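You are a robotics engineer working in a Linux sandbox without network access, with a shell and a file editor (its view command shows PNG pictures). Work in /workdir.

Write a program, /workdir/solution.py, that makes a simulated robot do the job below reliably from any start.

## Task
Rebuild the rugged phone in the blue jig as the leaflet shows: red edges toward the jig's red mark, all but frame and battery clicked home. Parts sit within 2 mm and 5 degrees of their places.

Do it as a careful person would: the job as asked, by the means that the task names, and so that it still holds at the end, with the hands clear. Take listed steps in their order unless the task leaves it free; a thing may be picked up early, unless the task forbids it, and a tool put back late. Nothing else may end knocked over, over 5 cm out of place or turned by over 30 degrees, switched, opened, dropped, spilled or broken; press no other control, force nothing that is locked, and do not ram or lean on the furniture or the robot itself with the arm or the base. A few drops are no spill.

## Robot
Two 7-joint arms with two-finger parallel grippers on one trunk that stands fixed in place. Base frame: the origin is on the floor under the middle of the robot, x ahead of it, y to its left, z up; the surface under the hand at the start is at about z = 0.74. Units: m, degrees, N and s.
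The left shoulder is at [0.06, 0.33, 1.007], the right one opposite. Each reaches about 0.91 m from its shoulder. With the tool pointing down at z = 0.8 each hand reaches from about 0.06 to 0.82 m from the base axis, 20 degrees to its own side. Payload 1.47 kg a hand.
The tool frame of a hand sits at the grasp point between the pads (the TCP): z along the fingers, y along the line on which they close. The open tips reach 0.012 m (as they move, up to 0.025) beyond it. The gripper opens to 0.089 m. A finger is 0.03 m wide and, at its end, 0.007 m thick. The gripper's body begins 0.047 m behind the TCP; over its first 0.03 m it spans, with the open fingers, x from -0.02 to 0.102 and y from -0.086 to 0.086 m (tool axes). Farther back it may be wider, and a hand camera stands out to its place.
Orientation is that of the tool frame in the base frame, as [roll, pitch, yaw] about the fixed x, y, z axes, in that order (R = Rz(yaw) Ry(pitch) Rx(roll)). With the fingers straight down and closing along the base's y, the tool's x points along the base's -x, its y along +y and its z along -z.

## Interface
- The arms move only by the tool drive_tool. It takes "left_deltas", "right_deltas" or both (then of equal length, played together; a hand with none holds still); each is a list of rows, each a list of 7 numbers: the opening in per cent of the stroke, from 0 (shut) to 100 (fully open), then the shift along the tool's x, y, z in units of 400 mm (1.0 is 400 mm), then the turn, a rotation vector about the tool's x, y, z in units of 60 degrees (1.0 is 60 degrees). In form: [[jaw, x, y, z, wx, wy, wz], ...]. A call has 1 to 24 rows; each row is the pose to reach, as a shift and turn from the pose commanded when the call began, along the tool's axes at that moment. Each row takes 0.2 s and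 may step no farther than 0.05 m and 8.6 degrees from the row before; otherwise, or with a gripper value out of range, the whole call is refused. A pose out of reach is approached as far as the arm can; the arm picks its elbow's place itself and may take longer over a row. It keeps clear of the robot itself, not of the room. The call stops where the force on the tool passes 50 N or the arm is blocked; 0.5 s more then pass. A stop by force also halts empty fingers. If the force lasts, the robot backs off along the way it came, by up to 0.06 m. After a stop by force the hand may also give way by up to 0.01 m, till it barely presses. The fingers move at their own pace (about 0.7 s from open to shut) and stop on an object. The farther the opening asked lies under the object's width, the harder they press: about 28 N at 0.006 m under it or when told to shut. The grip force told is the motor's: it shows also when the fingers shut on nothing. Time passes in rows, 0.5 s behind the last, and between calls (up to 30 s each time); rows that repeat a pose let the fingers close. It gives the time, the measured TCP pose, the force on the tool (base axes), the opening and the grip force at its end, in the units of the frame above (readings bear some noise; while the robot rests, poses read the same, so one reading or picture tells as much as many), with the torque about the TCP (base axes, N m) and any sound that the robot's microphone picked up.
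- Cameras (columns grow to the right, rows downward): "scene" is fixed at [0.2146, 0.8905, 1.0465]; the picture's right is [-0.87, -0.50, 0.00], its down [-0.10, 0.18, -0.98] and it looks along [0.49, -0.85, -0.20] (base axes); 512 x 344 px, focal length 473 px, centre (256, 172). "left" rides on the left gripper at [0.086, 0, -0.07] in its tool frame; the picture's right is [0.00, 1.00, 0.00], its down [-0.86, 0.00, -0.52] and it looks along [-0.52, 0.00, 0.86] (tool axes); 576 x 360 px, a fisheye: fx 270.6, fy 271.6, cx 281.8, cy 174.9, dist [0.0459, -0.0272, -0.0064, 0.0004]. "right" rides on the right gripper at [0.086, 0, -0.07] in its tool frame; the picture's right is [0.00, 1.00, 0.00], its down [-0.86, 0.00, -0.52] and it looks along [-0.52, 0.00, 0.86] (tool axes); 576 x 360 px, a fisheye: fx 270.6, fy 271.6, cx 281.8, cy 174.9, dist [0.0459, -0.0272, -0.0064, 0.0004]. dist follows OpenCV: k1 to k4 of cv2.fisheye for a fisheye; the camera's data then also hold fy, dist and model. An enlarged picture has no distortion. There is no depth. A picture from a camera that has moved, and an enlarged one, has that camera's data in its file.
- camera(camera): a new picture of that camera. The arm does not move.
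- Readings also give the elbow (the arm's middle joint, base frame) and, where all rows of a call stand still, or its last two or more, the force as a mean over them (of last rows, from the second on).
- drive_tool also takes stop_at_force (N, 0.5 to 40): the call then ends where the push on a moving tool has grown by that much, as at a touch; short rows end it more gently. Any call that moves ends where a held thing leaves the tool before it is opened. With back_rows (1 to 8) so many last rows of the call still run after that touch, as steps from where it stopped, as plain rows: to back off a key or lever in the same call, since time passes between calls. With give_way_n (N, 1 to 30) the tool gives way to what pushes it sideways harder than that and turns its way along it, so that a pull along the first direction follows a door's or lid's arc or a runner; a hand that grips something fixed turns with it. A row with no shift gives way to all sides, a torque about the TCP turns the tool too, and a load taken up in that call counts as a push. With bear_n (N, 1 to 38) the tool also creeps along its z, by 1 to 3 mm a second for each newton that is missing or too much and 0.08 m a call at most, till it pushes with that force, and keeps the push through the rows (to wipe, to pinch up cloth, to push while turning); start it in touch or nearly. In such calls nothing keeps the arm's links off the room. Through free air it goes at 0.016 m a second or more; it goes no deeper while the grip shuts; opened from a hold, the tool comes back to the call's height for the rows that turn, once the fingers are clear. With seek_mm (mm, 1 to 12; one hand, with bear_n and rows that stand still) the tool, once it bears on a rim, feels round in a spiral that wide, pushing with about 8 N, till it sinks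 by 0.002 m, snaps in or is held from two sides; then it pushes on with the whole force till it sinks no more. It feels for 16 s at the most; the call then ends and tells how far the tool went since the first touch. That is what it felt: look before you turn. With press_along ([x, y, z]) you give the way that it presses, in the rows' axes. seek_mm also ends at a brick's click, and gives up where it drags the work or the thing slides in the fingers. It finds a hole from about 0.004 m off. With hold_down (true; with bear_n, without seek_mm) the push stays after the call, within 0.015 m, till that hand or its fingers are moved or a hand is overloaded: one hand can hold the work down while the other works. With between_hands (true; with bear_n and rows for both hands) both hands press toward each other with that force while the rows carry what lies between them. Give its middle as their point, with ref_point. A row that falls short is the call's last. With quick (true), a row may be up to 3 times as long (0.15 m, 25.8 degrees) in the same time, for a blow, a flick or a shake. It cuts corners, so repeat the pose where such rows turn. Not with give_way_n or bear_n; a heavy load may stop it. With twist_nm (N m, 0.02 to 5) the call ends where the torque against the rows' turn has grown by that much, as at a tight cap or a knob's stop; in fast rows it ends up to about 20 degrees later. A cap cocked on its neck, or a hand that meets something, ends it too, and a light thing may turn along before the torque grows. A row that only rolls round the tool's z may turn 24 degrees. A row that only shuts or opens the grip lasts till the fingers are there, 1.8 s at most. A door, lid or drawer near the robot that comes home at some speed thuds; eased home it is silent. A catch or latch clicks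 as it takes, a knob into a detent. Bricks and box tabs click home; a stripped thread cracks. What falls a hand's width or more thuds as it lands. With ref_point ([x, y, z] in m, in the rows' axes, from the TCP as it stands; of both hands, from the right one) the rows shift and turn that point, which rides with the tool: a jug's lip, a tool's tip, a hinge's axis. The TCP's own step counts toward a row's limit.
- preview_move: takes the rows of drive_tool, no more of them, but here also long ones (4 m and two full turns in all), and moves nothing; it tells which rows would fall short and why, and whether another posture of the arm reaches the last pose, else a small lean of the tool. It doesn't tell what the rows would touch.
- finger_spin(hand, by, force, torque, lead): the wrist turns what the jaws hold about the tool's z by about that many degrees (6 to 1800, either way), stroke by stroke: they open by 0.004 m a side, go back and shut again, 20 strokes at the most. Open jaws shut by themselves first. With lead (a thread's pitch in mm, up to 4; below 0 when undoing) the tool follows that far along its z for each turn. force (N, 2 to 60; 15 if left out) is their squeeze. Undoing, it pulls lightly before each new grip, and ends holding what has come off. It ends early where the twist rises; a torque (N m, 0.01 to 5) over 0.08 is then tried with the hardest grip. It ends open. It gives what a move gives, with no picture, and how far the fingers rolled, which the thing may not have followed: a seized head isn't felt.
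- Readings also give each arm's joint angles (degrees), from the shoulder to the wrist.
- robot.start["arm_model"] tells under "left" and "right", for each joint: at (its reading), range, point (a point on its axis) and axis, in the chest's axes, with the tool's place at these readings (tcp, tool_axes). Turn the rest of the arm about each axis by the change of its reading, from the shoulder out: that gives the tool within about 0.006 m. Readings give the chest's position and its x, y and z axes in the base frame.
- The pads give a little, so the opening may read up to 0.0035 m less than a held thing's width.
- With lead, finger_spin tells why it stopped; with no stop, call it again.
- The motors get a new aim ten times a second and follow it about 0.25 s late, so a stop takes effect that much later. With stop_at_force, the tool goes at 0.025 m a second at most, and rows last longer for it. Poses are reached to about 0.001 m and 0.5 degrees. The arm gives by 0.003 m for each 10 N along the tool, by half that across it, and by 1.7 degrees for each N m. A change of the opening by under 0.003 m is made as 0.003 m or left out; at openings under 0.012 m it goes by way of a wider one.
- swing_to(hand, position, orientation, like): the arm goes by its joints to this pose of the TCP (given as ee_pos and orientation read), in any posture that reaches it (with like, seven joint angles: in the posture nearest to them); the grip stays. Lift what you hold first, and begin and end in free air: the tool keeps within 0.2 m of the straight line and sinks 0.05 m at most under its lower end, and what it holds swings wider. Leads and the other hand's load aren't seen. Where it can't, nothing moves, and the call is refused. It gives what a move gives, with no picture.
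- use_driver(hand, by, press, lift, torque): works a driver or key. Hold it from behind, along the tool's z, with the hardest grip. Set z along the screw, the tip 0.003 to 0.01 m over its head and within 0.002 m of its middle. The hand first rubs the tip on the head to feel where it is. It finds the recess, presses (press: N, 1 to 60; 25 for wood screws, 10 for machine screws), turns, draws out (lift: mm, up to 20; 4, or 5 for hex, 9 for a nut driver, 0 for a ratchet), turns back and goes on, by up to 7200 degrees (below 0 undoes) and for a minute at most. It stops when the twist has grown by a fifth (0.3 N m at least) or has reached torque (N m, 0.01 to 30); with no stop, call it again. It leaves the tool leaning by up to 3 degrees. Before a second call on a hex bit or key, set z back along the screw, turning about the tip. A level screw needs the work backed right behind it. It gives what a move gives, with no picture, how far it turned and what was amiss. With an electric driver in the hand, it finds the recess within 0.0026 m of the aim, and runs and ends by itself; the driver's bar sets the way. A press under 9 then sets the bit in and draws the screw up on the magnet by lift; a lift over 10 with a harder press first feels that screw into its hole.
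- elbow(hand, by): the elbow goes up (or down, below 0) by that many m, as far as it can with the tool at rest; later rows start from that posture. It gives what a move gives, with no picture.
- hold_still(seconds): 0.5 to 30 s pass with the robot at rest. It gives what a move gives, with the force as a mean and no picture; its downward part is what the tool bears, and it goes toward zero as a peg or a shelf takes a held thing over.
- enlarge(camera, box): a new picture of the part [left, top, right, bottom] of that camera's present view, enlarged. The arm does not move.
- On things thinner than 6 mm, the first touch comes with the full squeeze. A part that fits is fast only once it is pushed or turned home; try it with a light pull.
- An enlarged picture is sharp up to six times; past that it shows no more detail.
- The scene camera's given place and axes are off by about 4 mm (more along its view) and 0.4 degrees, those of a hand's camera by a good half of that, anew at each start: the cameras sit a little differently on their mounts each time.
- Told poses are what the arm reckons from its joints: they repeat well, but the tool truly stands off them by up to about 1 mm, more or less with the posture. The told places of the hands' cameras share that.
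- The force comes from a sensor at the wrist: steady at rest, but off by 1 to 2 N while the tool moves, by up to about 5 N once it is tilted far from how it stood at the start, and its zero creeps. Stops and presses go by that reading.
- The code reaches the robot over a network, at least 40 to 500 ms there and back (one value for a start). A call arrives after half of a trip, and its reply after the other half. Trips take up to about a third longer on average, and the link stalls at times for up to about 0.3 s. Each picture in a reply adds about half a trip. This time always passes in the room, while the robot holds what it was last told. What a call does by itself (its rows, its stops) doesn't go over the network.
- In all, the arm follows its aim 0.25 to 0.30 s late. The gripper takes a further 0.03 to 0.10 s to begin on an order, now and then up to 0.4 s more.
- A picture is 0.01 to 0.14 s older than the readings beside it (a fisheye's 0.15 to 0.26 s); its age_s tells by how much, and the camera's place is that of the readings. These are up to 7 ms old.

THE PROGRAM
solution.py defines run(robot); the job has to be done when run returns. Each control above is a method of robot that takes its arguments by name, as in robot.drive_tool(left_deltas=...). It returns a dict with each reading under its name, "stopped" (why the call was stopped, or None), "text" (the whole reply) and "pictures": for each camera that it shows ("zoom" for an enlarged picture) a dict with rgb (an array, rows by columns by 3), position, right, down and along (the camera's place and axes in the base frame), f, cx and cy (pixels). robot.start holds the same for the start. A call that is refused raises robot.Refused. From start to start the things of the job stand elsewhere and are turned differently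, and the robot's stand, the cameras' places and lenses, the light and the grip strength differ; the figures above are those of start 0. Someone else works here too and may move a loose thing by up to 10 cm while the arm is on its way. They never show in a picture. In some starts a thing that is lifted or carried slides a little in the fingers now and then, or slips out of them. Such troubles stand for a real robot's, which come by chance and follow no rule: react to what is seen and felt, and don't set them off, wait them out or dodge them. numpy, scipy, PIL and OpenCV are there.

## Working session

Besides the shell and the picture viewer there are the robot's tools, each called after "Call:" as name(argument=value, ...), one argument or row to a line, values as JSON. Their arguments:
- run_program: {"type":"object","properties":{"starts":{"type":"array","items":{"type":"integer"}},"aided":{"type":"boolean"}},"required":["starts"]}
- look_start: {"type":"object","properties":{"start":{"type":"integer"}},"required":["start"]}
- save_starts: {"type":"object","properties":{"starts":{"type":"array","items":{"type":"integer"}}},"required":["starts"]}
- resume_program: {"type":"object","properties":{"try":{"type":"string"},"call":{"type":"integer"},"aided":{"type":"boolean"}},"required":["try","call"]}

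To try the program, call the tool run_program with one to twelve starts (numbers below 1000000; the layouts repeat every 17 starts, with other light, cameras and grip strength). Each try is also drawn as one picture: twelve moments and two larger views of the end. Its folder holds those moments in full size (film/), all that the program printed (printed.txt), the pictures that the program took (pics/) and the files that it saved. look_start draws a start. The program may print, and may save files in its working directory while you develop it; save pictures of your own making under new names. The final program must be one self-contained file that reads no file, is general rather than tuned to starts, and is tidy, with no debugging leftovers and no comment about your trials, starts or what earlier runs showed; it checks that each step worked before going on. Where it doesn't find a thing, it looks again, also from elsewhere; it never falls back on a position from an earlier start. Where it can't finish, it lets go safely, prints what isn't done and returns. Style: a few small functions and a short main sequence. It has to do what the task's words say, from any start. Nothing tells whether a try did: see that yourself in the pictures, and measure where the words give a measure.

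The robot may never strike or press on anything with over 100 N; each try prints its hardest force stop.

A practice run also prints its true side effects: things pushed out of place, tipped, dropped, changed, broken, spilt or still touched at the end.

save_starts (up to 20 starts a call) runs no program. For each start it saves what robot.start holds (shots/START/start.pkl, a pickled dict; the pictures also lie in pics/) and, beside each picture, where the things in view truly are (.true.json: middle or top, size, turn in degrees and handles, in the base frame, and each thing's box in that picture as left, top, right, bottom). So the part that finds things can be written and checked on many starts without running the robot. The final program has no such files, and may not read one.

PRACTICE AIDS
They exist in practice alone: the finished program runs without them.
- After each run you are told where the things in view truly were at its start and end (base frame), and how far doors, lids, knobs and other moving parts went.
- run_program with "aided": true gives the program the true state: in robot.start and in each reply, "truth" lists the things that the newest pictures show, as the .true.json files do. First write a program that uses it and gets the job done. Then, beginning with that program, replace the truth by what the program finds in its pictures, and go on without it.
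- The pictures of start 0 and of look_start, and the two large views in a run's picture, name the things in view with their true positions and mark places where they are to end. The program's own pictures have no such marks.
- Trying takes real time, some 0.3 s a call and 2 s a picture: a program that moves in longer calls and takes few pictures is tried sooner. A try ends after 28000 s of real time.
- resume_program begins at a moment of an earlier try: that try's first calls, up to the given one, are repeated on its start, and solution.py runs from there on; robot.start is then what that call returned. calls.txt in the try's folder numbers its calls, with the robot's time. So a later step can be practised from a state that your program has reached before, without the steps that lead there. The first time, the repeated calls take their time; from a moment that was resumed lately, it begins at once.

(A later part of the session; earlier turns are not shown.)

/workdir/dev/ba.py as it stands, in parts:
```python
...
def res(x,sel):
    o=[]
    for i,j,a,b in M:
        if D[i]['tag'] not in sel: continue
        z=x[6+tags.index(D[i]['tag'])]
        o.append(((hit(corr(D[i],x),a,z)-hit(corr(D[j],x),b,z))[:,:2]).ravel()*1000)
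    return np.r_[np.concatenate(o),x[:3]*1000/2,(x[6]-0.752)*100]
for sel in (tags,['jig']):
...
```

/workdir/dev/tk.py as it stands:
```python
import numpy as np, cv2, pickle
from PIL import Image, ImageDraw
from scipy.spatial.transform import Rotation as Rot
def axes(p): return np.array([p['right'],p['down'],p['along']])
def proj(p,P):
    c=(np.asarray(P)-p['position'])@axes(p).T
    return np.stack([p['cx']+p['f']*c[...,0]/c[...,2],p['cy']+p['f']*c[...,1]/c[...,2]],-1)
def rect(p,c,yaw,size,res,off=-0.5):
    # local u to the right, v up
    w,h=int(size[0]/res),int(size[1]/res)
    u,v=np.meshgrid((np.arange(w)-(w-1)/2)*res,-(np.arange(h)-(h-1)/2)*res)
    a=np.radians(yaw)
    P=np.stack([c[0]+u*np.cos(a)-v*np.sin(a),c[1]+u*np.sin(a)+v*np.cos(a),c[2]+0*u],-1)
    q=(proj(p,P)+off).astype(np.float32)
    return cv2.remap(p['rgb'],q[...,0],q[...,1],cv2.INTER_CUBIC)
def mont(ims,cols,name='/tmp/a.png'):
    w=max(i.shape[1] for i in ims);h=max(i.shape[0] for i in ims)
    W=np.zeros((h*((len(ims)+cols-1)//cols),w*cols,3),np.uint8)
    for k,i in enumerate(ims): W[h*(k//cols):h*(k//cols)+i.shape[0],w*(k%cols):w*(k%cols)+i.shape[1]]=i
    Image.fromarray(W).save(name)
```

```bash
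cd /workdir/dev; sed -i 's/(x\[6\]-0.752)\*100\]/(x[8]-0.754)*1e6]/' ba.py; python3 ba.py | sed -n 2,3p; cat >> tk.py <<'EOF'
def grid(im,res,step=5,lab=10):
    im=Image.fromarray(im); d=ImageDraw.Draw(im,'RGBA'); w,h=im.size; k=0.001/res
    for i in range(-200,201,step):
        x=(w-1)/2+i*k; y=(h-1)/2-i*k
        if 0<=x<w: d.line([(x,0),(x,h)],fill=(0,255,255,70)); 
        if 0<=y<h: d.line([(0,y),(w,y)],fill=(0,255,255,70))
        if i%lab==0: d.text((x+2,0),str(i),fill=(255,255,0)); d.text((0,y),str(i),fill=(255,255,0))
    return np.array(im)
def gam(im,g=0.7): return (255*(im/255.)**g).astype(np.uint8)
def merge(ims):
    o=ims[0].copy()
    for i in ims[1:]:
        m=o.max(2)<3; m=cv2.dilate(m.astype(np.uint8),np.ones((15,15)))>0; m&=i.max(2)>0; o[m]=i[m]
    return o
EOF
python3 -c "
from tk import *
D=pickle.load(open('D13c.pkl','rb'))
r=0.000125
a=grid(gam(rect(D[1],[0.537,0.19,0.752],90,(0.24,0.11),r)),r)
b=grid(gam(merge([rect(D[i],[0.636,0.182,0.7445],87,(0.16,0.07),r*0.67) for i in (11,12,13)])),r*0.67)
mont([a,b],1)
"
```

```text
[-1.07  1.47 -1.31] [-0.327  0.012  0.046] [0.7517 0.7589 0.754  0.754 ] 0.13430257618290975
[ 10.86  25.27 -41.67] [-0.109  4.157 -7.089] [0.7979 0.76   0.754  0.754 ] 0.22448318624689045
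```

View /tmp/a.png

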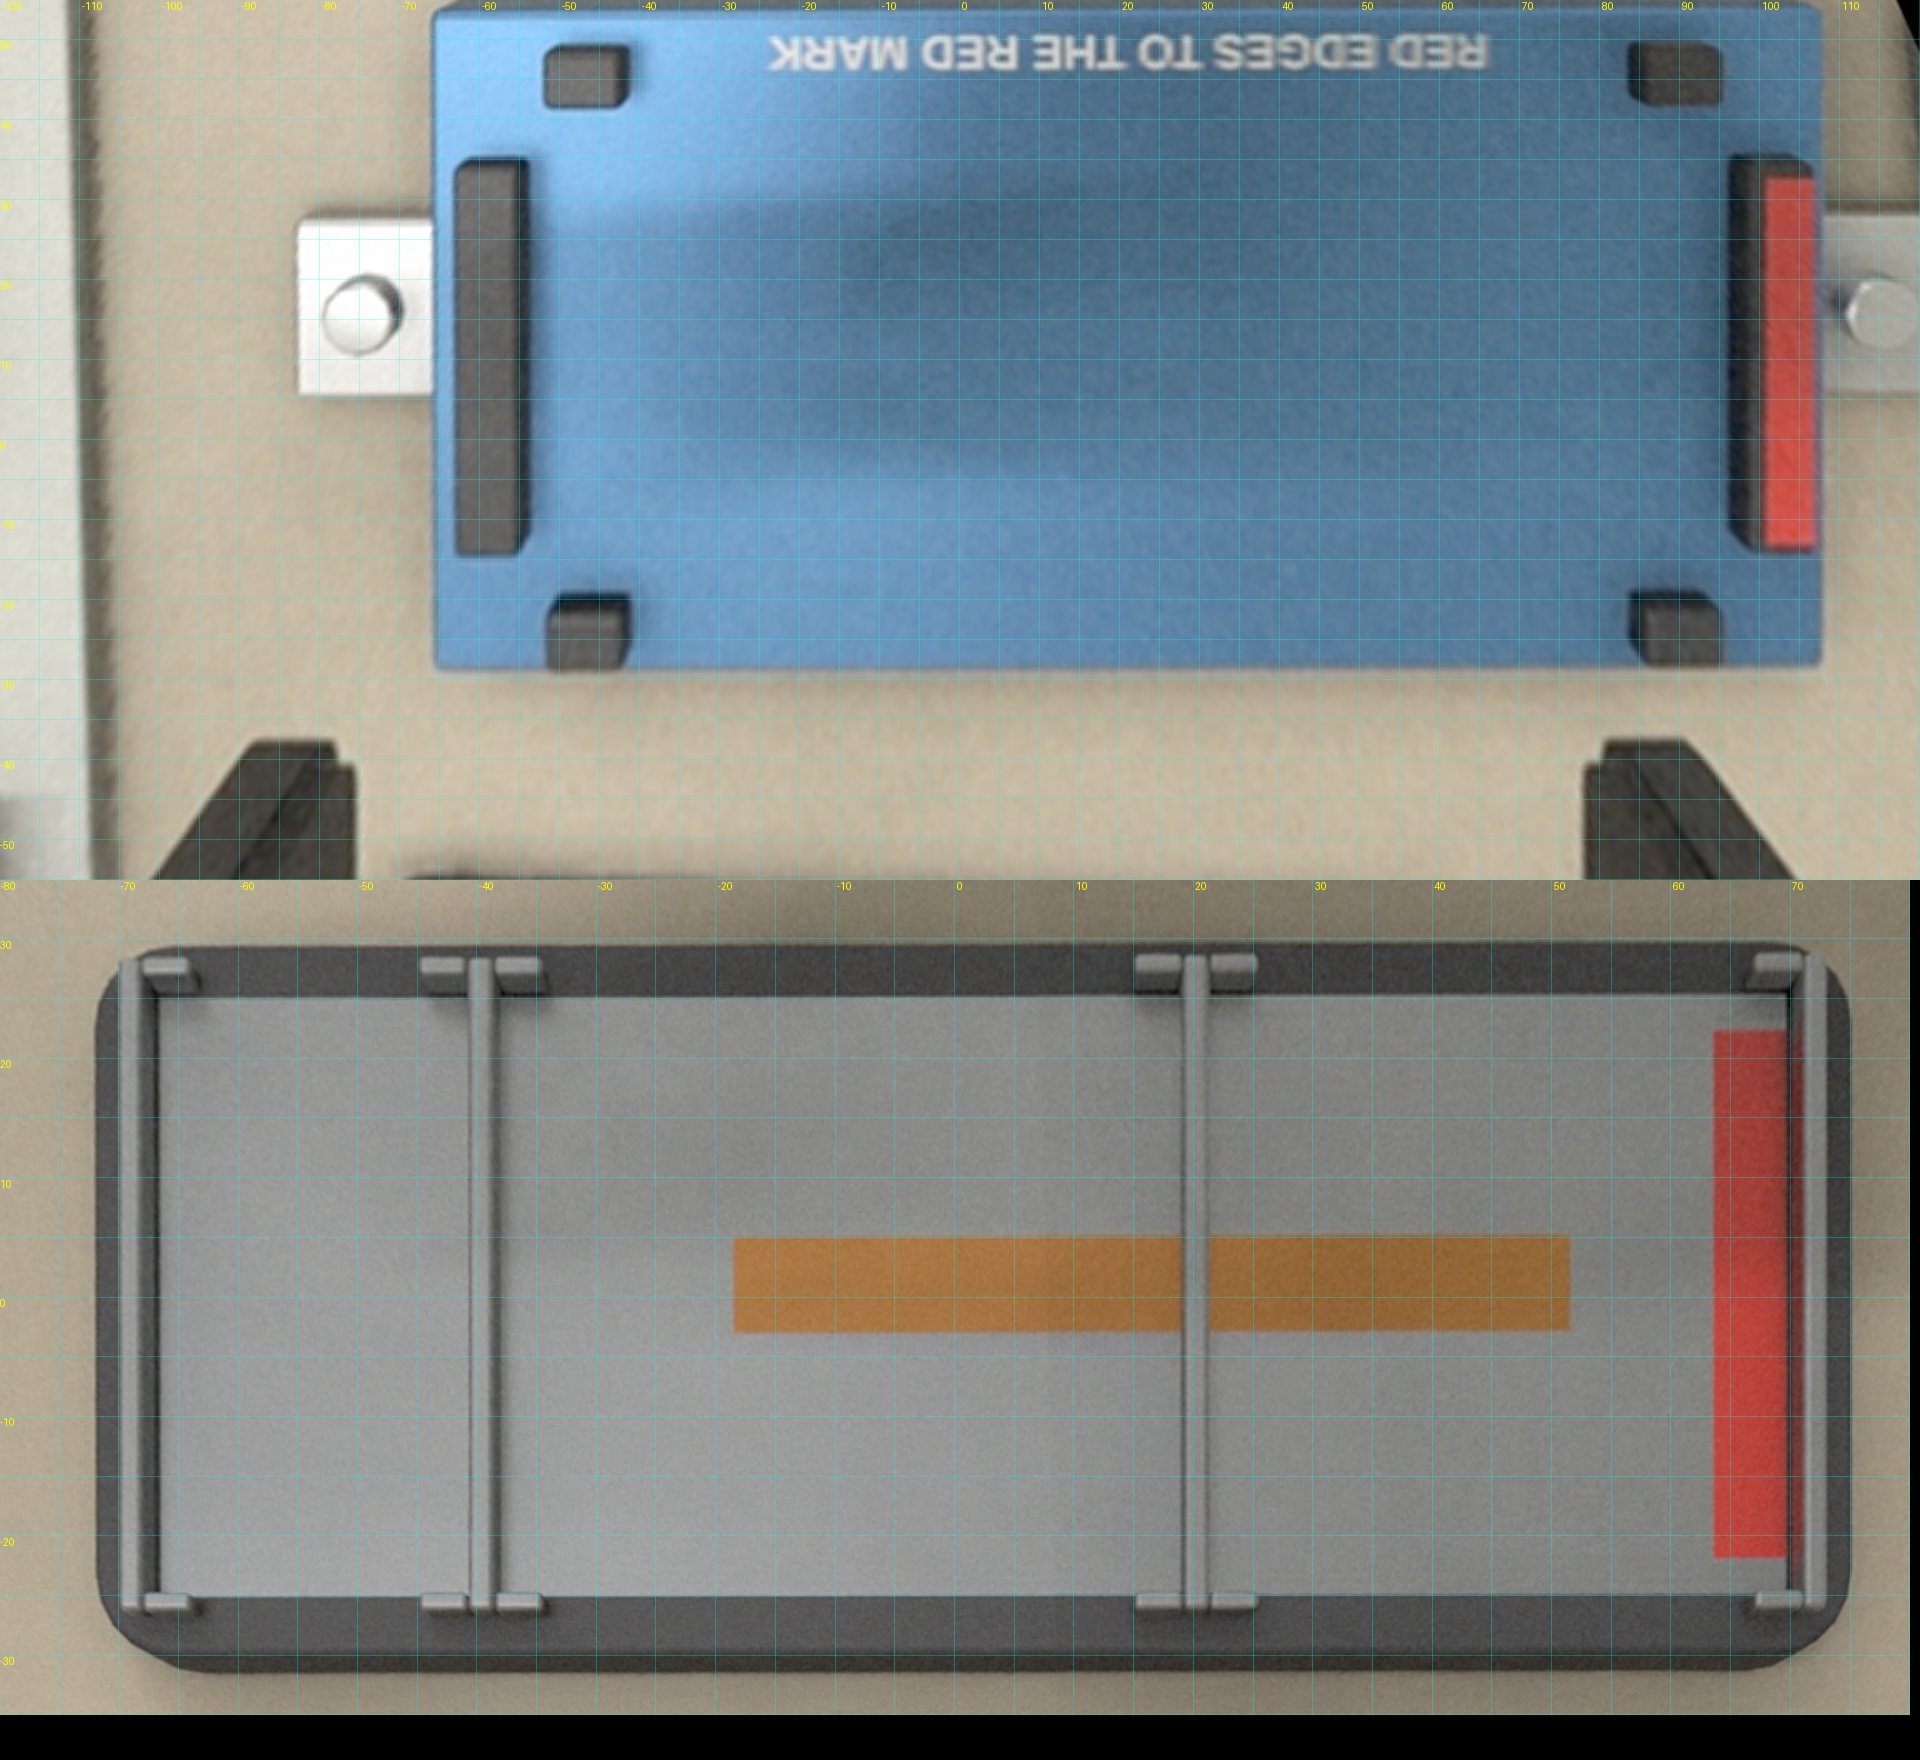

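```bash
cd /workdir/dev; python3 -c "
from tk import *
D=pickle.load(open('D13c.pkl','rb'))
r=0.00006
a=grid(gam(rect(D[32],[0.441,0.03,0.754],91,(0.056,0.056),r)),r,5,5)
b=grid(gam(rect(D[29],[0.526,0.032,0.754],91,(0.056,0.056),r)),r,5,5)
c=grid(gam(merge([rect(D[i],[0.732,0.2,0.7535],88,(0.156,0.066),0.0000835) for i in (17,18,19)])),0.0000835)
mont([np.hstack([a,b]),c],1)
"
```

```text
(no output)
```

View /tmp/a.png

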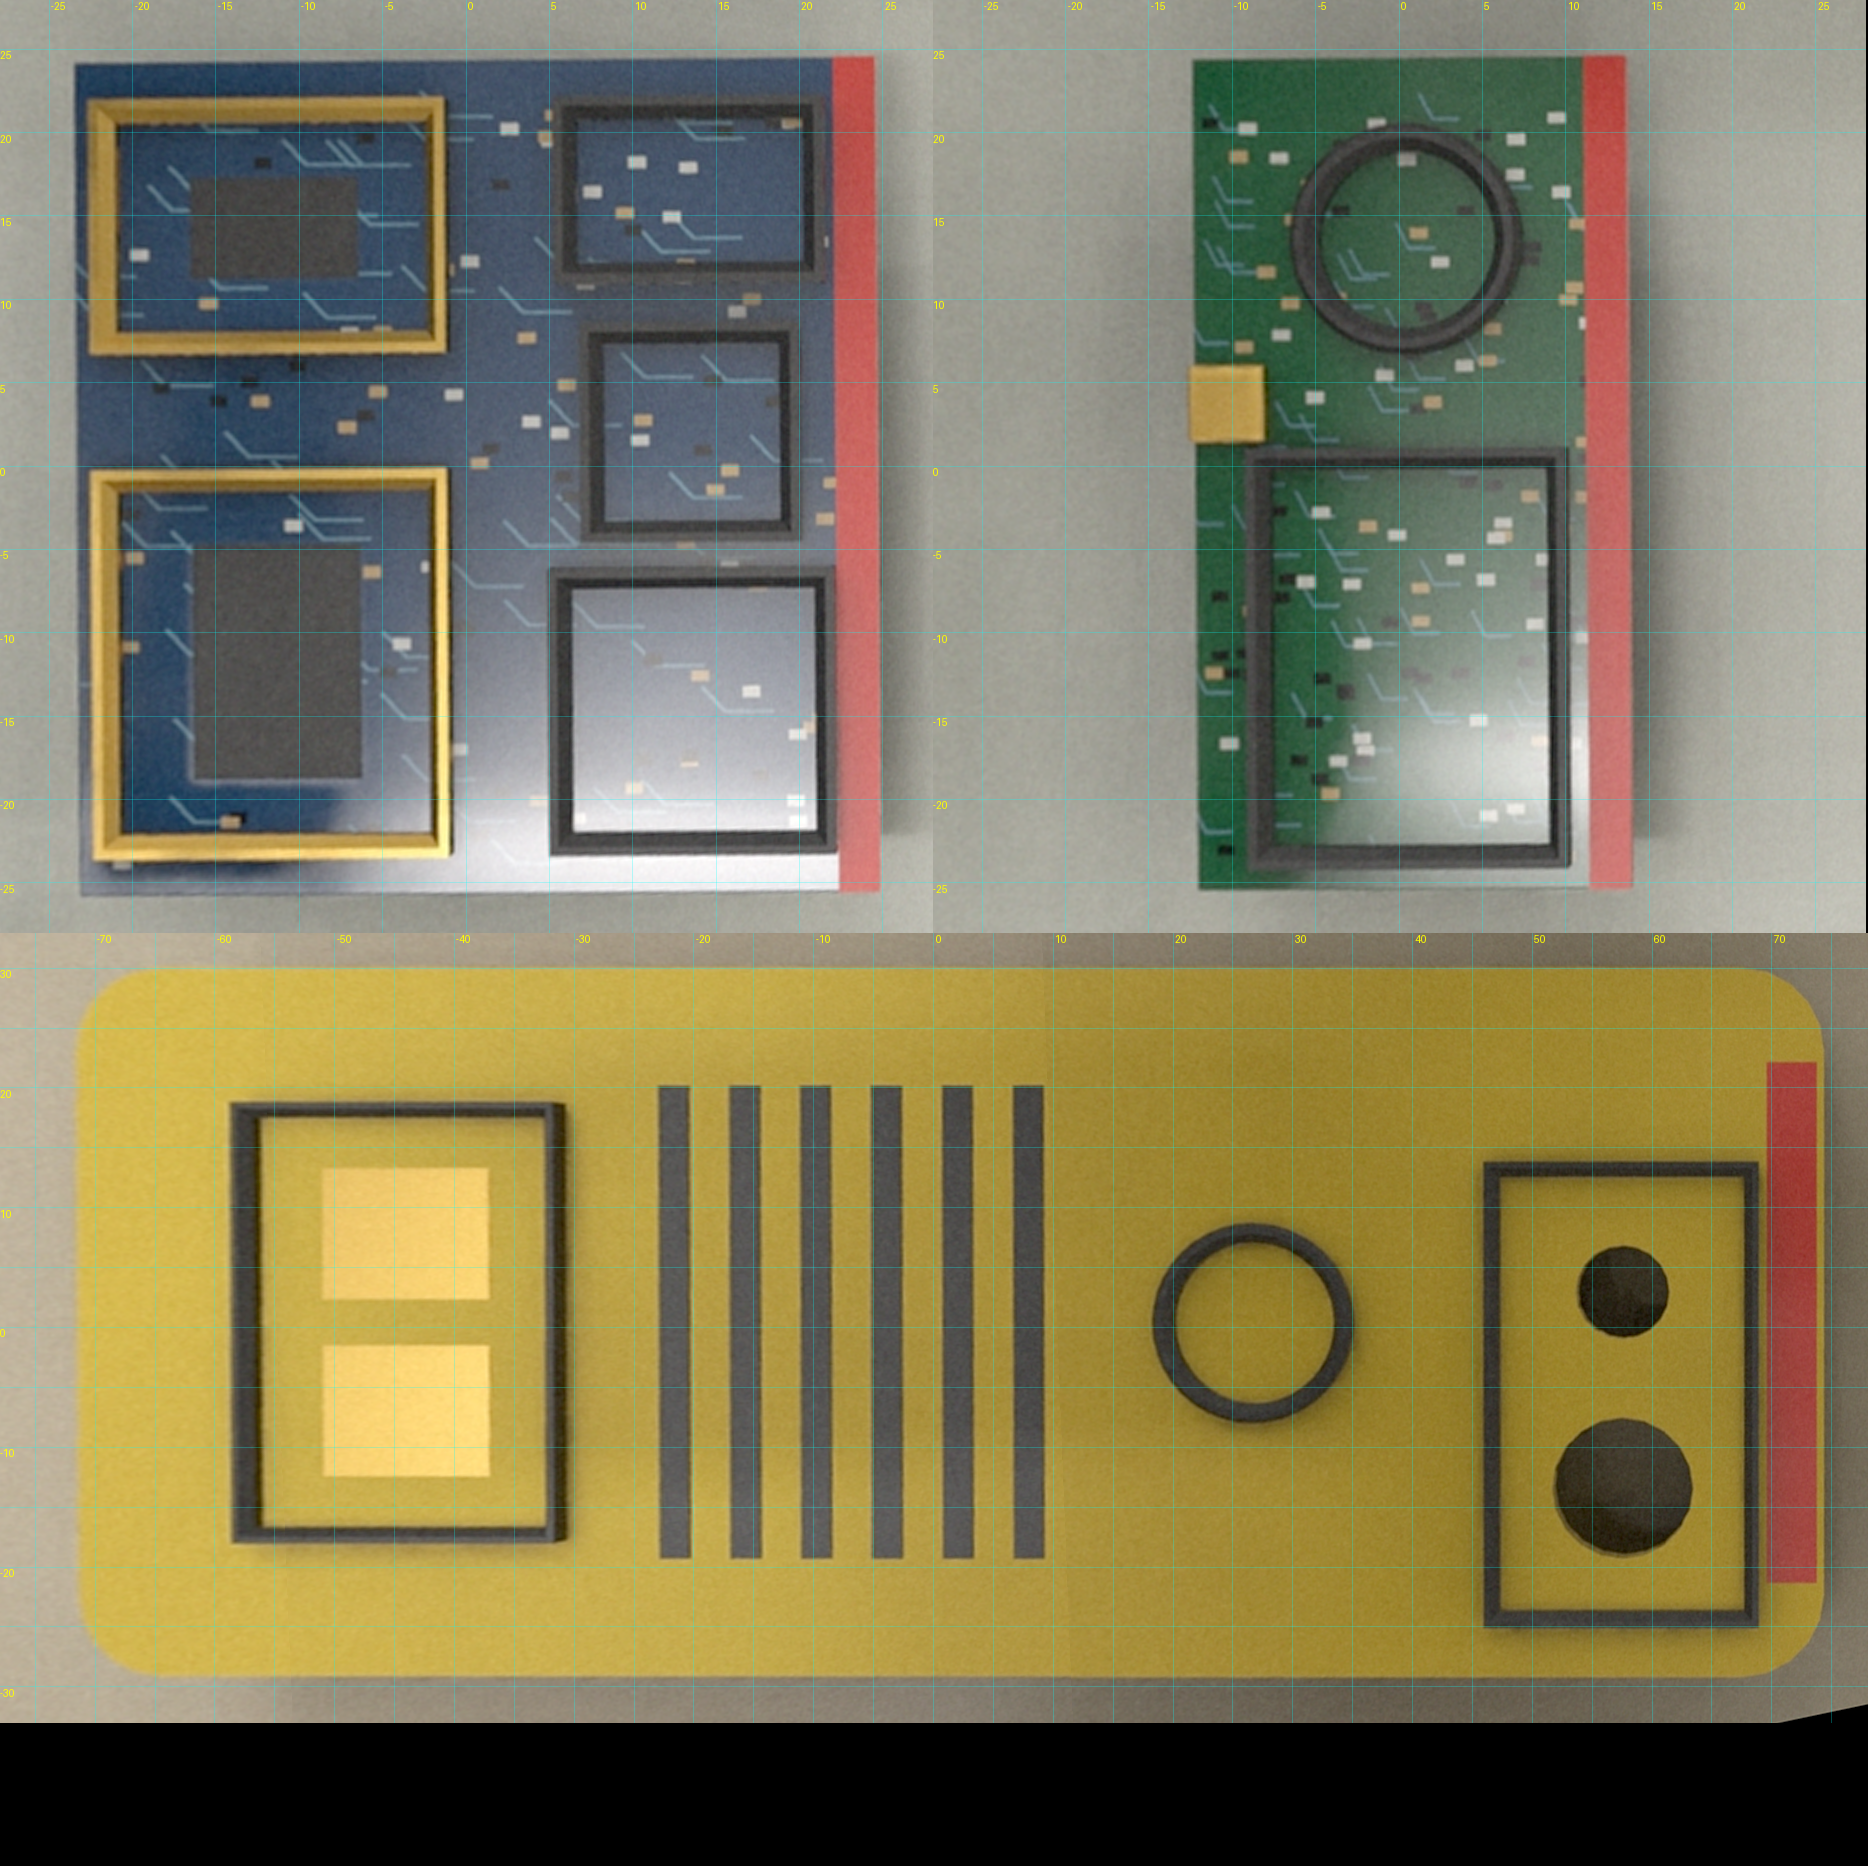

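```bash
cd /workdir/dev; cat > meas.py <<'EOF'
from tk import *
from scipy.optimize import least_squares
# primitive: [u,v,w,h,z,r]  (mm) ; r>=w/2 -> circle
def samples(pr,step=1.0):
    u,v,w,h,z,r=pr[:6]; sides=pr[6] if len(pr)>6 else 'ewns'
    if r>=w/2-1e-9 and w==h:
        n=max(8,int(np.pi*w/step)); a=np.arange(n)*2*np.pi/n
        return np.c_[np.cos(a),np.sin(a)]/2, np.c_[np.cos(a),np.sin(a)]
    S=[];N=[]
    for s,(nx,ny) in zip('ewns',((1,0),(-1,0),(0,1),(0,-1))):
        if s not in sides: continue
        L=h if nx else w; m=max(0.1,L/2-r-0.4); n=max(2,int(2*m/step)+1); t=np.linspace(-m,m,n)/L
        S.append(np.c_[nx/2+0*t,t] if nx else np.c_[t,ny/2+0*t]); N.append(np.tile([nx,ny],(n,1)))
    return np.vstack(S),np.vstack(N).astype(float)
def T(x):
    M=np.eye(4); M[:3,:3]=Rot.from_euler('xyz',x[3:6],degrees=True).as_matrix(); M[:3,3]=np.array(x[:3])/1000; return M
def ap(M,P): return P@M[:3,:3].T+M[:3,3]
def blocked(c,P,boxes):
    out=np.zeros(len(P),bool)
    for b in boxes:
        lo=np.array([b[0]-b[2]/2,b[1]-b[3]/2,b[4]])+0.05; hi=np.array([b[0]+b[2]/2,b[1]+b[3]/2,b[5]])-0.05
        d=c-P; t1=(lo-P)/d; t2=(hi-P)/d
        out|=np.minimum(t1,t2).max(1).clip(0)<np.maximum(t1,t2).min(1).clip(None,1)
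    return out
def edges(im,q,n,W):
    t=np.c_[-n[:,1],n[:,0]]; s=np.arange(-W-1.5,W+1.6,0.5)
    G=q[:,None,None]+n[:,None,None]*s[None,:,None,None]+t[:,None,None]*np.array([-2,-1,0,1,2.])[None,None,:,None]
    G=(G-0.5).astype(np.float32).reshape(len(q),-1,2)
    v=cv2.remap(im,G[...,0],G[...,1],cv2.INTER_CUBIC).reshape(len(q),len(s),5,3).mean(2)
    g=np.linalg.norm(v[:,2:]-v[:,:-2],axis=2); s=s[1:-1]
    pk=(g[:,1:-1]>=g[:,:-2])&(g[:,1:-1]>g[:,2:]); sc=g[:,1:-1]*pk*np.exp(-0.5*(s[1:-1]/(0.7*W))**2)
    k=sc.argmax(1)+1; i=np.arange(len(q)); a,b,c=g[i,k-1],g[i,k],g[i,k+1]
    return s[k]+0.25*(a-c)/np.minimum(a-2*b+c,-1e-6), b*(sc.max(1)>0)
def solve(views,pose,prims,free,boxes=(),Ws=(8,5,3,2,2),step=1.0,sig=(1,1,1,0.15,0.15,0.2),show=None,res=0.0001,size=None):
    names=list(prims); S={k:samples(prims[k],step) for k in names}
    idx=[(k,'uvwhz'.index(c)) for k in names for c in free.get(k,'')]
    val={k:np.array(prims[k][:5],float) for k in names}
    ims=[cv2.GaussianBlur(v['rgb'].astype(np.float32),(0,0),0.8) for v in views]
    x=np.r_[pose,np.zeros(6*len(views)),[val[k][j] for k,j in idx]]; x0=x.copy()
    def pts(x):
        V={k:val[k].copy() for k in names}
        for (k,j),a in zip(idx,x[6+6*len(views):]):
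            V[k][j]=a
            if j==2 and prims[k][5]>=prims[k][2]/2: V[k][3]=a
        return np.vstack([np.c_[V[k][:2]+S[k][0]*V[k][2:4],np.full(len(S[k][0]),V[k][4])] for k in names]),V
    N=np.vstack([np.c_[S[k][1],np.zeros(len(S[k][1]))] for k in names]); own=np.concatenate([[k]*len(S[k][1]) for k in names])
    Ms=lambda x:[T(x[:6]+x[6+6*i:12+6*i]) for i in range(len(views))]
    for W in Ws:
        P,_=pts(x); obs=[]
        for v,im,M in zip(views,ims,Ms(x)):
            q=proj(v,ap(M,P/1000)); t=proj(v,ap(M,(P+0.01*np.cross([0,0,1],N))/1000))-q; n=np.c_[t[:,1],-t[:,0]]; n/=np.linalg.norm(n,axis=1)[:,None]
            ok=(q.min(1)>W+4)&(q.max(1)<572-W)&~blocked(ap(np.linalg.inv(M),v['position'])*1000,P,boxes)
            d,g=edges(im,q,n,W); ok&=g>2.5
            obs.append((ok,(q+n*d[:,None])[ok],n[ok],np.clip(g[ok]/10,0,1)))
        def f(x):
            P,_=pts(x)
            return np.concatenate([((proj(v,ap(M,P[ok]/1000))-e)*n).sum(1)*w for v,M,(ok,e,n,w) in zip(views,Ms(x),obs)]+[(x[6:6+6*len(views)].reshape(-1,6)/sig).ravel()*0.6,(x-x0)[6+6*len(views):]*0.3,x[3:5]*1.5])
        r=least_squares(f,x,loss='cauchy',f_scale=max(0.5,W/4),x_scale='jac',max_nfev=15); x=r.x
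    P,V=pts(x)
    print('pose',x[:6].round(2)); print(' view offs',[list(map(float,a.round(2))) for a in x[6:6+6*len(views)].reshape(-1,6)[:,:3]])
    e=r.fun[:sum(o[0].sum() for o in obs)]; ow=np.concatenate([own[o[0]] for o in obs])
    for k in names: print(' ',k,V[k].round(2),'n',(ow==k).sum(),'mad %.2f'%np.median(abs(e[ow==k])) if (ow==k).any() else '')
    out=[]
    for v,M in zip(views,Ms(x)):
        im=cv2.resize(gam(v['rgb']),None,fx=1.5,fy=1.5,interpolation=cv2.INTER_CUBIC)
        vis=~blocked(ap(np.linalg.inv(M),v['position'])*1000,P,boxes)
        for q in proj(v,ap(M,P[vis]/1000))*1.5-0.5: cv2.circle(im,tuple(int(a*16) for a in q),14,(0,255,0),-1,cv2.LINE_AA,4)
        out.append(im)
    return x,V,out,Ms(x)
EOF
cat > m1.py <<'EOF'
from meas import *
D=pickle.load(open('D13c.pkl','rb'))
def sock(n,u,v,w,h,z=1.6): return {n+'_in':[u,v,w+0.6,h+0.6,0,w if w==h==10 and n=='mot' else 0],n+'_out':[u,v,w+3,h+3,z,w if n=='mot' else 0]}
def walls(u,v,w,h,z=1.2):
    return [(u+s*(w/2+0.9),v,1.2,h+3,0,z) for s in (1,-1)]+[(u,v+s*(h/2+0.9),w+3,1.2,0,z) for s in (1,-1)]
so={'main':(13.2,-14.2,14,14),'wide':(13.2,2.5,10,10),'ear':(13.2,16.9,13,8),'ls':(-12,-11.2,18,20),'ss':(-12,14.9,18,12)}
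pr={'top':[0,0,48,50,0,0],'red':[22.75,0,2.5,50,0,0,'w'],'bot':[0,0,48,50,-1.6,0],'chip1':[-12,-11.2,10,14,0,0],'chip2':[-12,14.9,10,6,0,0]}
bx=[(0,0,48,50,-1.6,0)]
for k,s in so.items(): pr.update(sock(k,*s)); bx+=walls(*s)
fr={k:'uvwh' for k in pr}; fr.update({k:'uvwhz' for k in pr if 'out' in k or 'chip' in k}); fr.update(top='',red='u',bot='z')
x,V,o,M=solve(D[32:35],[441.5,30.5,754,0,0,91.3],pr,fr,bx)
so={'spk':(0,-11,16,22),'mot':(0,14.1,10,10)}
pr={'top':[0,0,26,50,0,0],'red':[11.75,0,2.5,50,0,0,'w'],'bot':[0,0,26,50,-1.6,0],'gold':[-10.5,4.2,4.5,4.5,1.5,0]}
bx=[(0,0,26,50,-1.6,0)]
for k,s in so.items(): pr.update(sock(k,*s)); bx+=walls(*s)
fr={k:'uvwh' for k in pr}; fr.update({k:'uvwhz' for k in pr if 'out' in k or 'gold' in k}); fr.update(top='',red='u',bot='z')
x,V,o2,M=solve(D[29:32],[526.4,32.6,754,0,0,91.3],pr,fr,bx)
mont([o[1][100:760],o[2][100:760],o2[1][200:700],o2[2][100:760]],2)
EOF
python3 m1.py
```

```text
pose [ 4.4155e+02  3.0830e+01  7.5385e+02 -1.0000e-02 -2.2000e-01  9.1420e+01]
 view offs [[0.07, -0.14, 0.18], [0.09, -0.11, 0.14], [-0.16, 0.27, -0.38]]
  top [ 0.  0. 48. 50.  0.] n 588 mad 0.18
  red [22.71  0.    2.5  50.    0.  ] n 98 mad 0.20
  bot [ 0.   0.  48.  50.  -1.2] n 148 mad 0.20
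  chip1 [-12.06 -10.97  10.07  14.13   0.02] n 143 mad 0.21
  chip2 [-12.07  15.03  10.09   6.09   0.07] n 96 mad 0.12
  main_in [ 12.93 -14.04  14.48  14.53   0.  ] n 54 mad 0.18
  main_out [ 13.23 -14.29  16.53  16.51   1.51] n 204 mad 0.14
  wide_in [12.93  2.61 10.46 10.61  0.  ] n 48 mad 0.14
  wide_out [12.9   2.33 13.17 12.52  1.47] n 155 mad 0.15
  ear_in [12.93 17.07 13.48  8.52  0.  ] n 40 mad 0.26
  ear_out [12.9  17.03 16.13  9.94  1.5 ] n 157 mad 0.18
  ls_in [-12.06 -11.04  18.59  20.65   0.  ] n 89 mad 0.12
  ls_out [-12.05 -10.99  21.1   23.14   1.53] n 264 mad 0.07
  ss_in [-12.16  15.1   18.76  12.52   0.  ] n 70 mad 0.14
  ss_out [-12.06  15.01  21.11  15.18   1.55] n 216 mad 0.09
pose [ 5.2660e+02  3.2710e+01  7.5363e+02  1.7000e-01 -1.5000e-01  9.1400e+01]
 view offs [[-0.17, -0.01, 0.03], [0.0, -0.32, -0.27], [0.17, 0.33, 0.23]]
  top [ 0.  0. 26. 50.  0.] n 452 mad 0.11
  red [11.71  0.    2.5  50.    0.  ] n 150 mad 0.11
  bot [ 0.    0.   26.   50.   -1.28] n 125 mad 0.12
  gold [-10.67   4.28   4.32   4.47   1.4 ] n 48 mad 0.20
  spk_in [ -0.05 -11.    16.55  22.58   0.  ] n 96 mad 0.14
  spk_out [  0.03 -10.99  19.19  23.96   1.59] n 260 mad 0.15
  mot_in [-0.11 14.06 10.34 10.55  0.  ] n 85 mad 0.38
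  mot_out [-0.09 14.14 13.   13.23  1.5 ] n 117 mad 0.41
```

View /tmp/a.png

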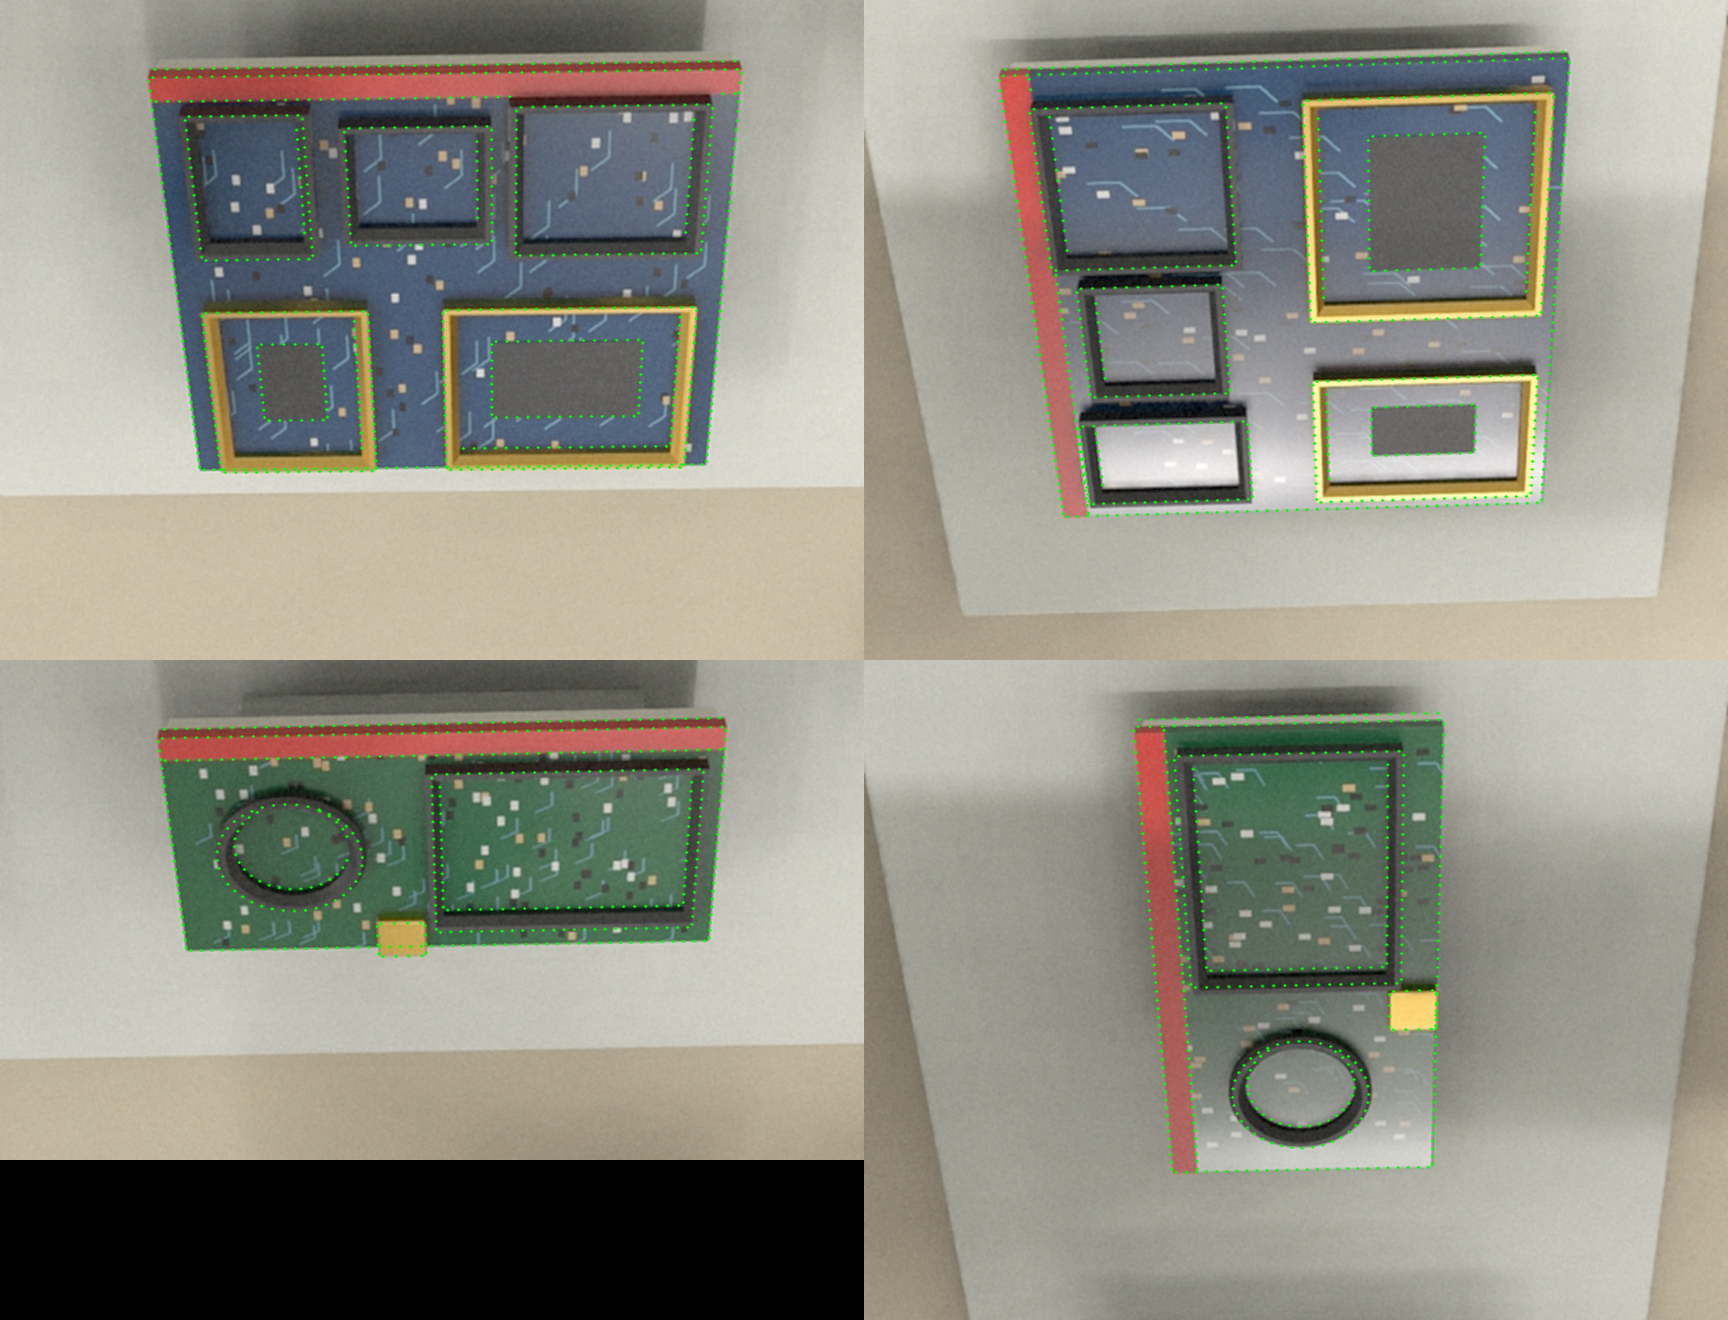

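```bash
cd /workdir/dev; cat > m2.py <<'EOF'
from meas import *
D=pickle.load(open('D13c.pkl','rb'))
def sock(n,u,v,w,h,rd=False,z=1.5): return {n+'_in':[u,v,w+0.6,h+0.6,0,w if rd else 0],n+'_out':[u,v,w+3.1,h+3.1,z,w if rd else 0],n+'_foot':[u,v,w+3.1,h+3.1,0,w if rd else 0]}
def walls(u,v,w,h,z=1.2):
    return [(u+s*(w/2+0.925),v,1.25,h+3.1,0,z) for s in (1,-1)]+[(u,v+s*(h/2+0.925),w+3.1,1.25,0,z) for s in (1,-1)]
def same(ids):
    return [D[i] for i in ids]
print('SHELL')
pr={'top':[0,0,148,60,0,7],'bot':[0,0,148,60,-13,7],'red':[71.3,0,4.2,44,0,0],'g1':[-46,7.5,14,11,0,0],'g2':[-46,-7.5,14,11,0,0],'h1':[57,2.5,7.6,7.6,0,9],'h2':[57,-14,11.6,11.6,0,9]}
for i in range(6): pr['s%d'%i]=[-23.3+6*i,0,2.6,40,0,0]
bx=[(0,0,148,60,-13,0)]
pr.update(sock('hatch',-46,0,24,34)); pr.update(sock('lens',57,-6,20,36)); pr.update(sock('sens',25.5,0,13,13,True)); bx+=walls(-46,0,24,34)+walls(57,-6,20,36)
fr={k:'uvwh' for k in pr}; fr.update({k:'uvwhz' for k in pr if 'out' in k}); fr.update(top='',bot='z')
x,V,o,M=solve(D[17:26],[731.6,201,752,0,0,88],pr,fr,bx,Ws=(16,12,8,5,3,2,2),step=1.5)
print('FRAME')
pr={'top':[0,0,148,60,0,7],'bot':[0,0,148,60,-4,7],'red':[66.5,0,8,44.5,0,0,'wns'],'floor':[0,0,137.5,50.6,0,0,'ns'],'or':[15,0.8,70.5,8,0,0]}
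bx=[(0,0,148,60,-4,0)]
for k,u in (('r1',-70),('r2',-41),('r3',19),('r4',70)):
    pr[k]=[u,0,2,54,3.5,0,'ew']; pr[k+'f']=[u,0,2,50,0,0,'ew']; bx.append((u,0,2,54,0,3.2))
fr={k:'uvwh' for k in pr}; fr.update({k:'uw' for k in pr if k[0]=='r' and k!='red'}); fr.update({k:'uwz' for k in ('r1','r2','r3','r4')}); fr.update(top='z',bot='z',floor='vh',red='uvh')
x,V,o2,M=solve(D[8:17],[636,183.4,744,0,0,87],pr,fr,bx,Ws=(16,12,8,5,3,2,2),step=1.5)
mont([o[6],o[8],o2[6],o2[0]],2)
EOF
python3 m2.py
```

```text
SHELL
pose [7.3167e+02 2.0050e+02 7.5177e+02 1.6000e-01 1.0000e-02 8.8000e+01]
 view offs [[-0.07, -0.12, 0.16], [-0.1, -0.11, -0.02], [-0.08, -0.05, 0.07], [-0.22, -0.09, -0.15], [-0.18, -0.03, -0.32], [-0.2, -0.05, -0.29], [0.34, 0.16, 0.09], [0.29, 0.14, 0.19], [0.29, 0.15, 0.21]]
  top [  0.   0. 148.  60.   0.] n 1044 mad 0.07
  bot [  0.     0.   148.    60.   -13.23] n 135 mad 0.15
  red [71.59  0.    4.82 44.04  0.  ] n 156 mad 0.14
  g1 [-46.02   7.49  14.08  11.09   0.  ] n 157 mad 0.12
  g2 [-46.01  -7.51  14.08  11.11   0.  ] n 157 mad 0.09
  h1 [57.02  2.59  7.78  7.72  0.  ] n 49 mad 0.12
  h2 [ 56.99 -13.99  11.78  11.73   0.  ] n 81 mad 0.11
  s0 [-2.327e+01 -1.000e-02  2.580e+00  4.005e+01  0.000e+00] n 348 mad 0.16
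  s1 [-1.727e+01 -1.000e-02  2.580e+00  4.005e+01  0.000e+00] n 348 mad 0.15
  s2 [-1.127e+01 -1.000e-02  2.580e+00  4.005e+01  0.000e+00] n 321 mad 0.17
  s3 [-5.270e+00 -1.000e-02  2.600e+00  4.004e+01  0.000e+00] n 276 mad 0.11
  s4 [ 0.72 -0.    2.6  40.03  0.  ] n 290 mad 0.09
  s5 [ 6.720e+00 -1.000e-02  2.580e+00  4.004e+01  0.000e+00] n 288 mad 0.14
  hatch_in [-4.598e+01  1.000e-02  2.450e+01  3.461e+01  0.000e+00] n 241 mad 0.05
  hatch_out [-4.569e+01 -1.000e-02  2.604e+01  3.681e+01  2.070e+00] n 363 mad 0.17
  hatch_foot [-45.16   4.63  26.15  35.39   0.  ] n 279 mad 0.16
  lens_in [56.98 -5.99 20.59 36.61  0.  ] n 171 mad 0.13
  lens_out [57.01 -6.   22.93 38.94  1.59] n 259 mad 0.24
  lens_foot [58.02 -6.19 22.68 39.19  0.  ] n 60 mad 0.18
  sens_in [25.95 -0.04 13.31 13.46  0.  ] n 168 mad 0.35
  sens_out [25.65 -0.05 14.98 16.24  2.37] n 178 mad 0.48
  sens_foot [25.98 -0.05 16.61 16.77  0.  ] n 163 mad 0.48
FRAME
pose [6.3880e+02 1.8346e+02 7.4278e+02 1.7000e-01 0.0000e+00 8.7040e+01]
 view offs [[-0.05, 1.86, -0.54], [-0.15, -0.04, -0.51], [-0.13, -0.04, -0.48], [-0.56, 1.45, 0.02], [-0.56, 0.19, 0.06], [1.82, 1.86, 4.43], [0.31, -0.59, 0.62], [0.31, -1.24, 0.49], [0.25, -1.85, 0.12]]
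  top [  0.    0.  148.   60.    4.1] n 684 mad 0.18
  bot [  0.    0.  148.   60.    4.1] n 684 mad 0.18
  red [66.05  3.13  8.   44.71  0.  ] n 89 mad 0.08
  floor [  0.     3.13 137.5   50.82   0.  ] n 872 mad 0.10
  or [15.31  4.14 69.24  8.16  0.  ] n 505 mad 0.10
  r1 [-69.27   0.     2.32  54.     2.9 ] n 99 mad 0.05
  r1f [-69.22   0.     2.33  50.     0.  ] n 92 mad 0.15
  r2 [-40.68   0.     1.52  54.     4.42] n 349 mad 0.15
  r2f [-40.91   0.     1.69  50.     0.  ] n 147 mad 0.33
  r3 [15.81  0.    0.53 54.    4.31] n 257 mad 0.14
  r3f [19.36  0.    2.18 50.    0.  ] n 56 mad 0.75
  r4 [69.71  0.    1.71 54.    4.41] n 182 mad 0.14
  r4f [69.94  0.    2.03 50.    0.  ] n 96 mad 0.10
```

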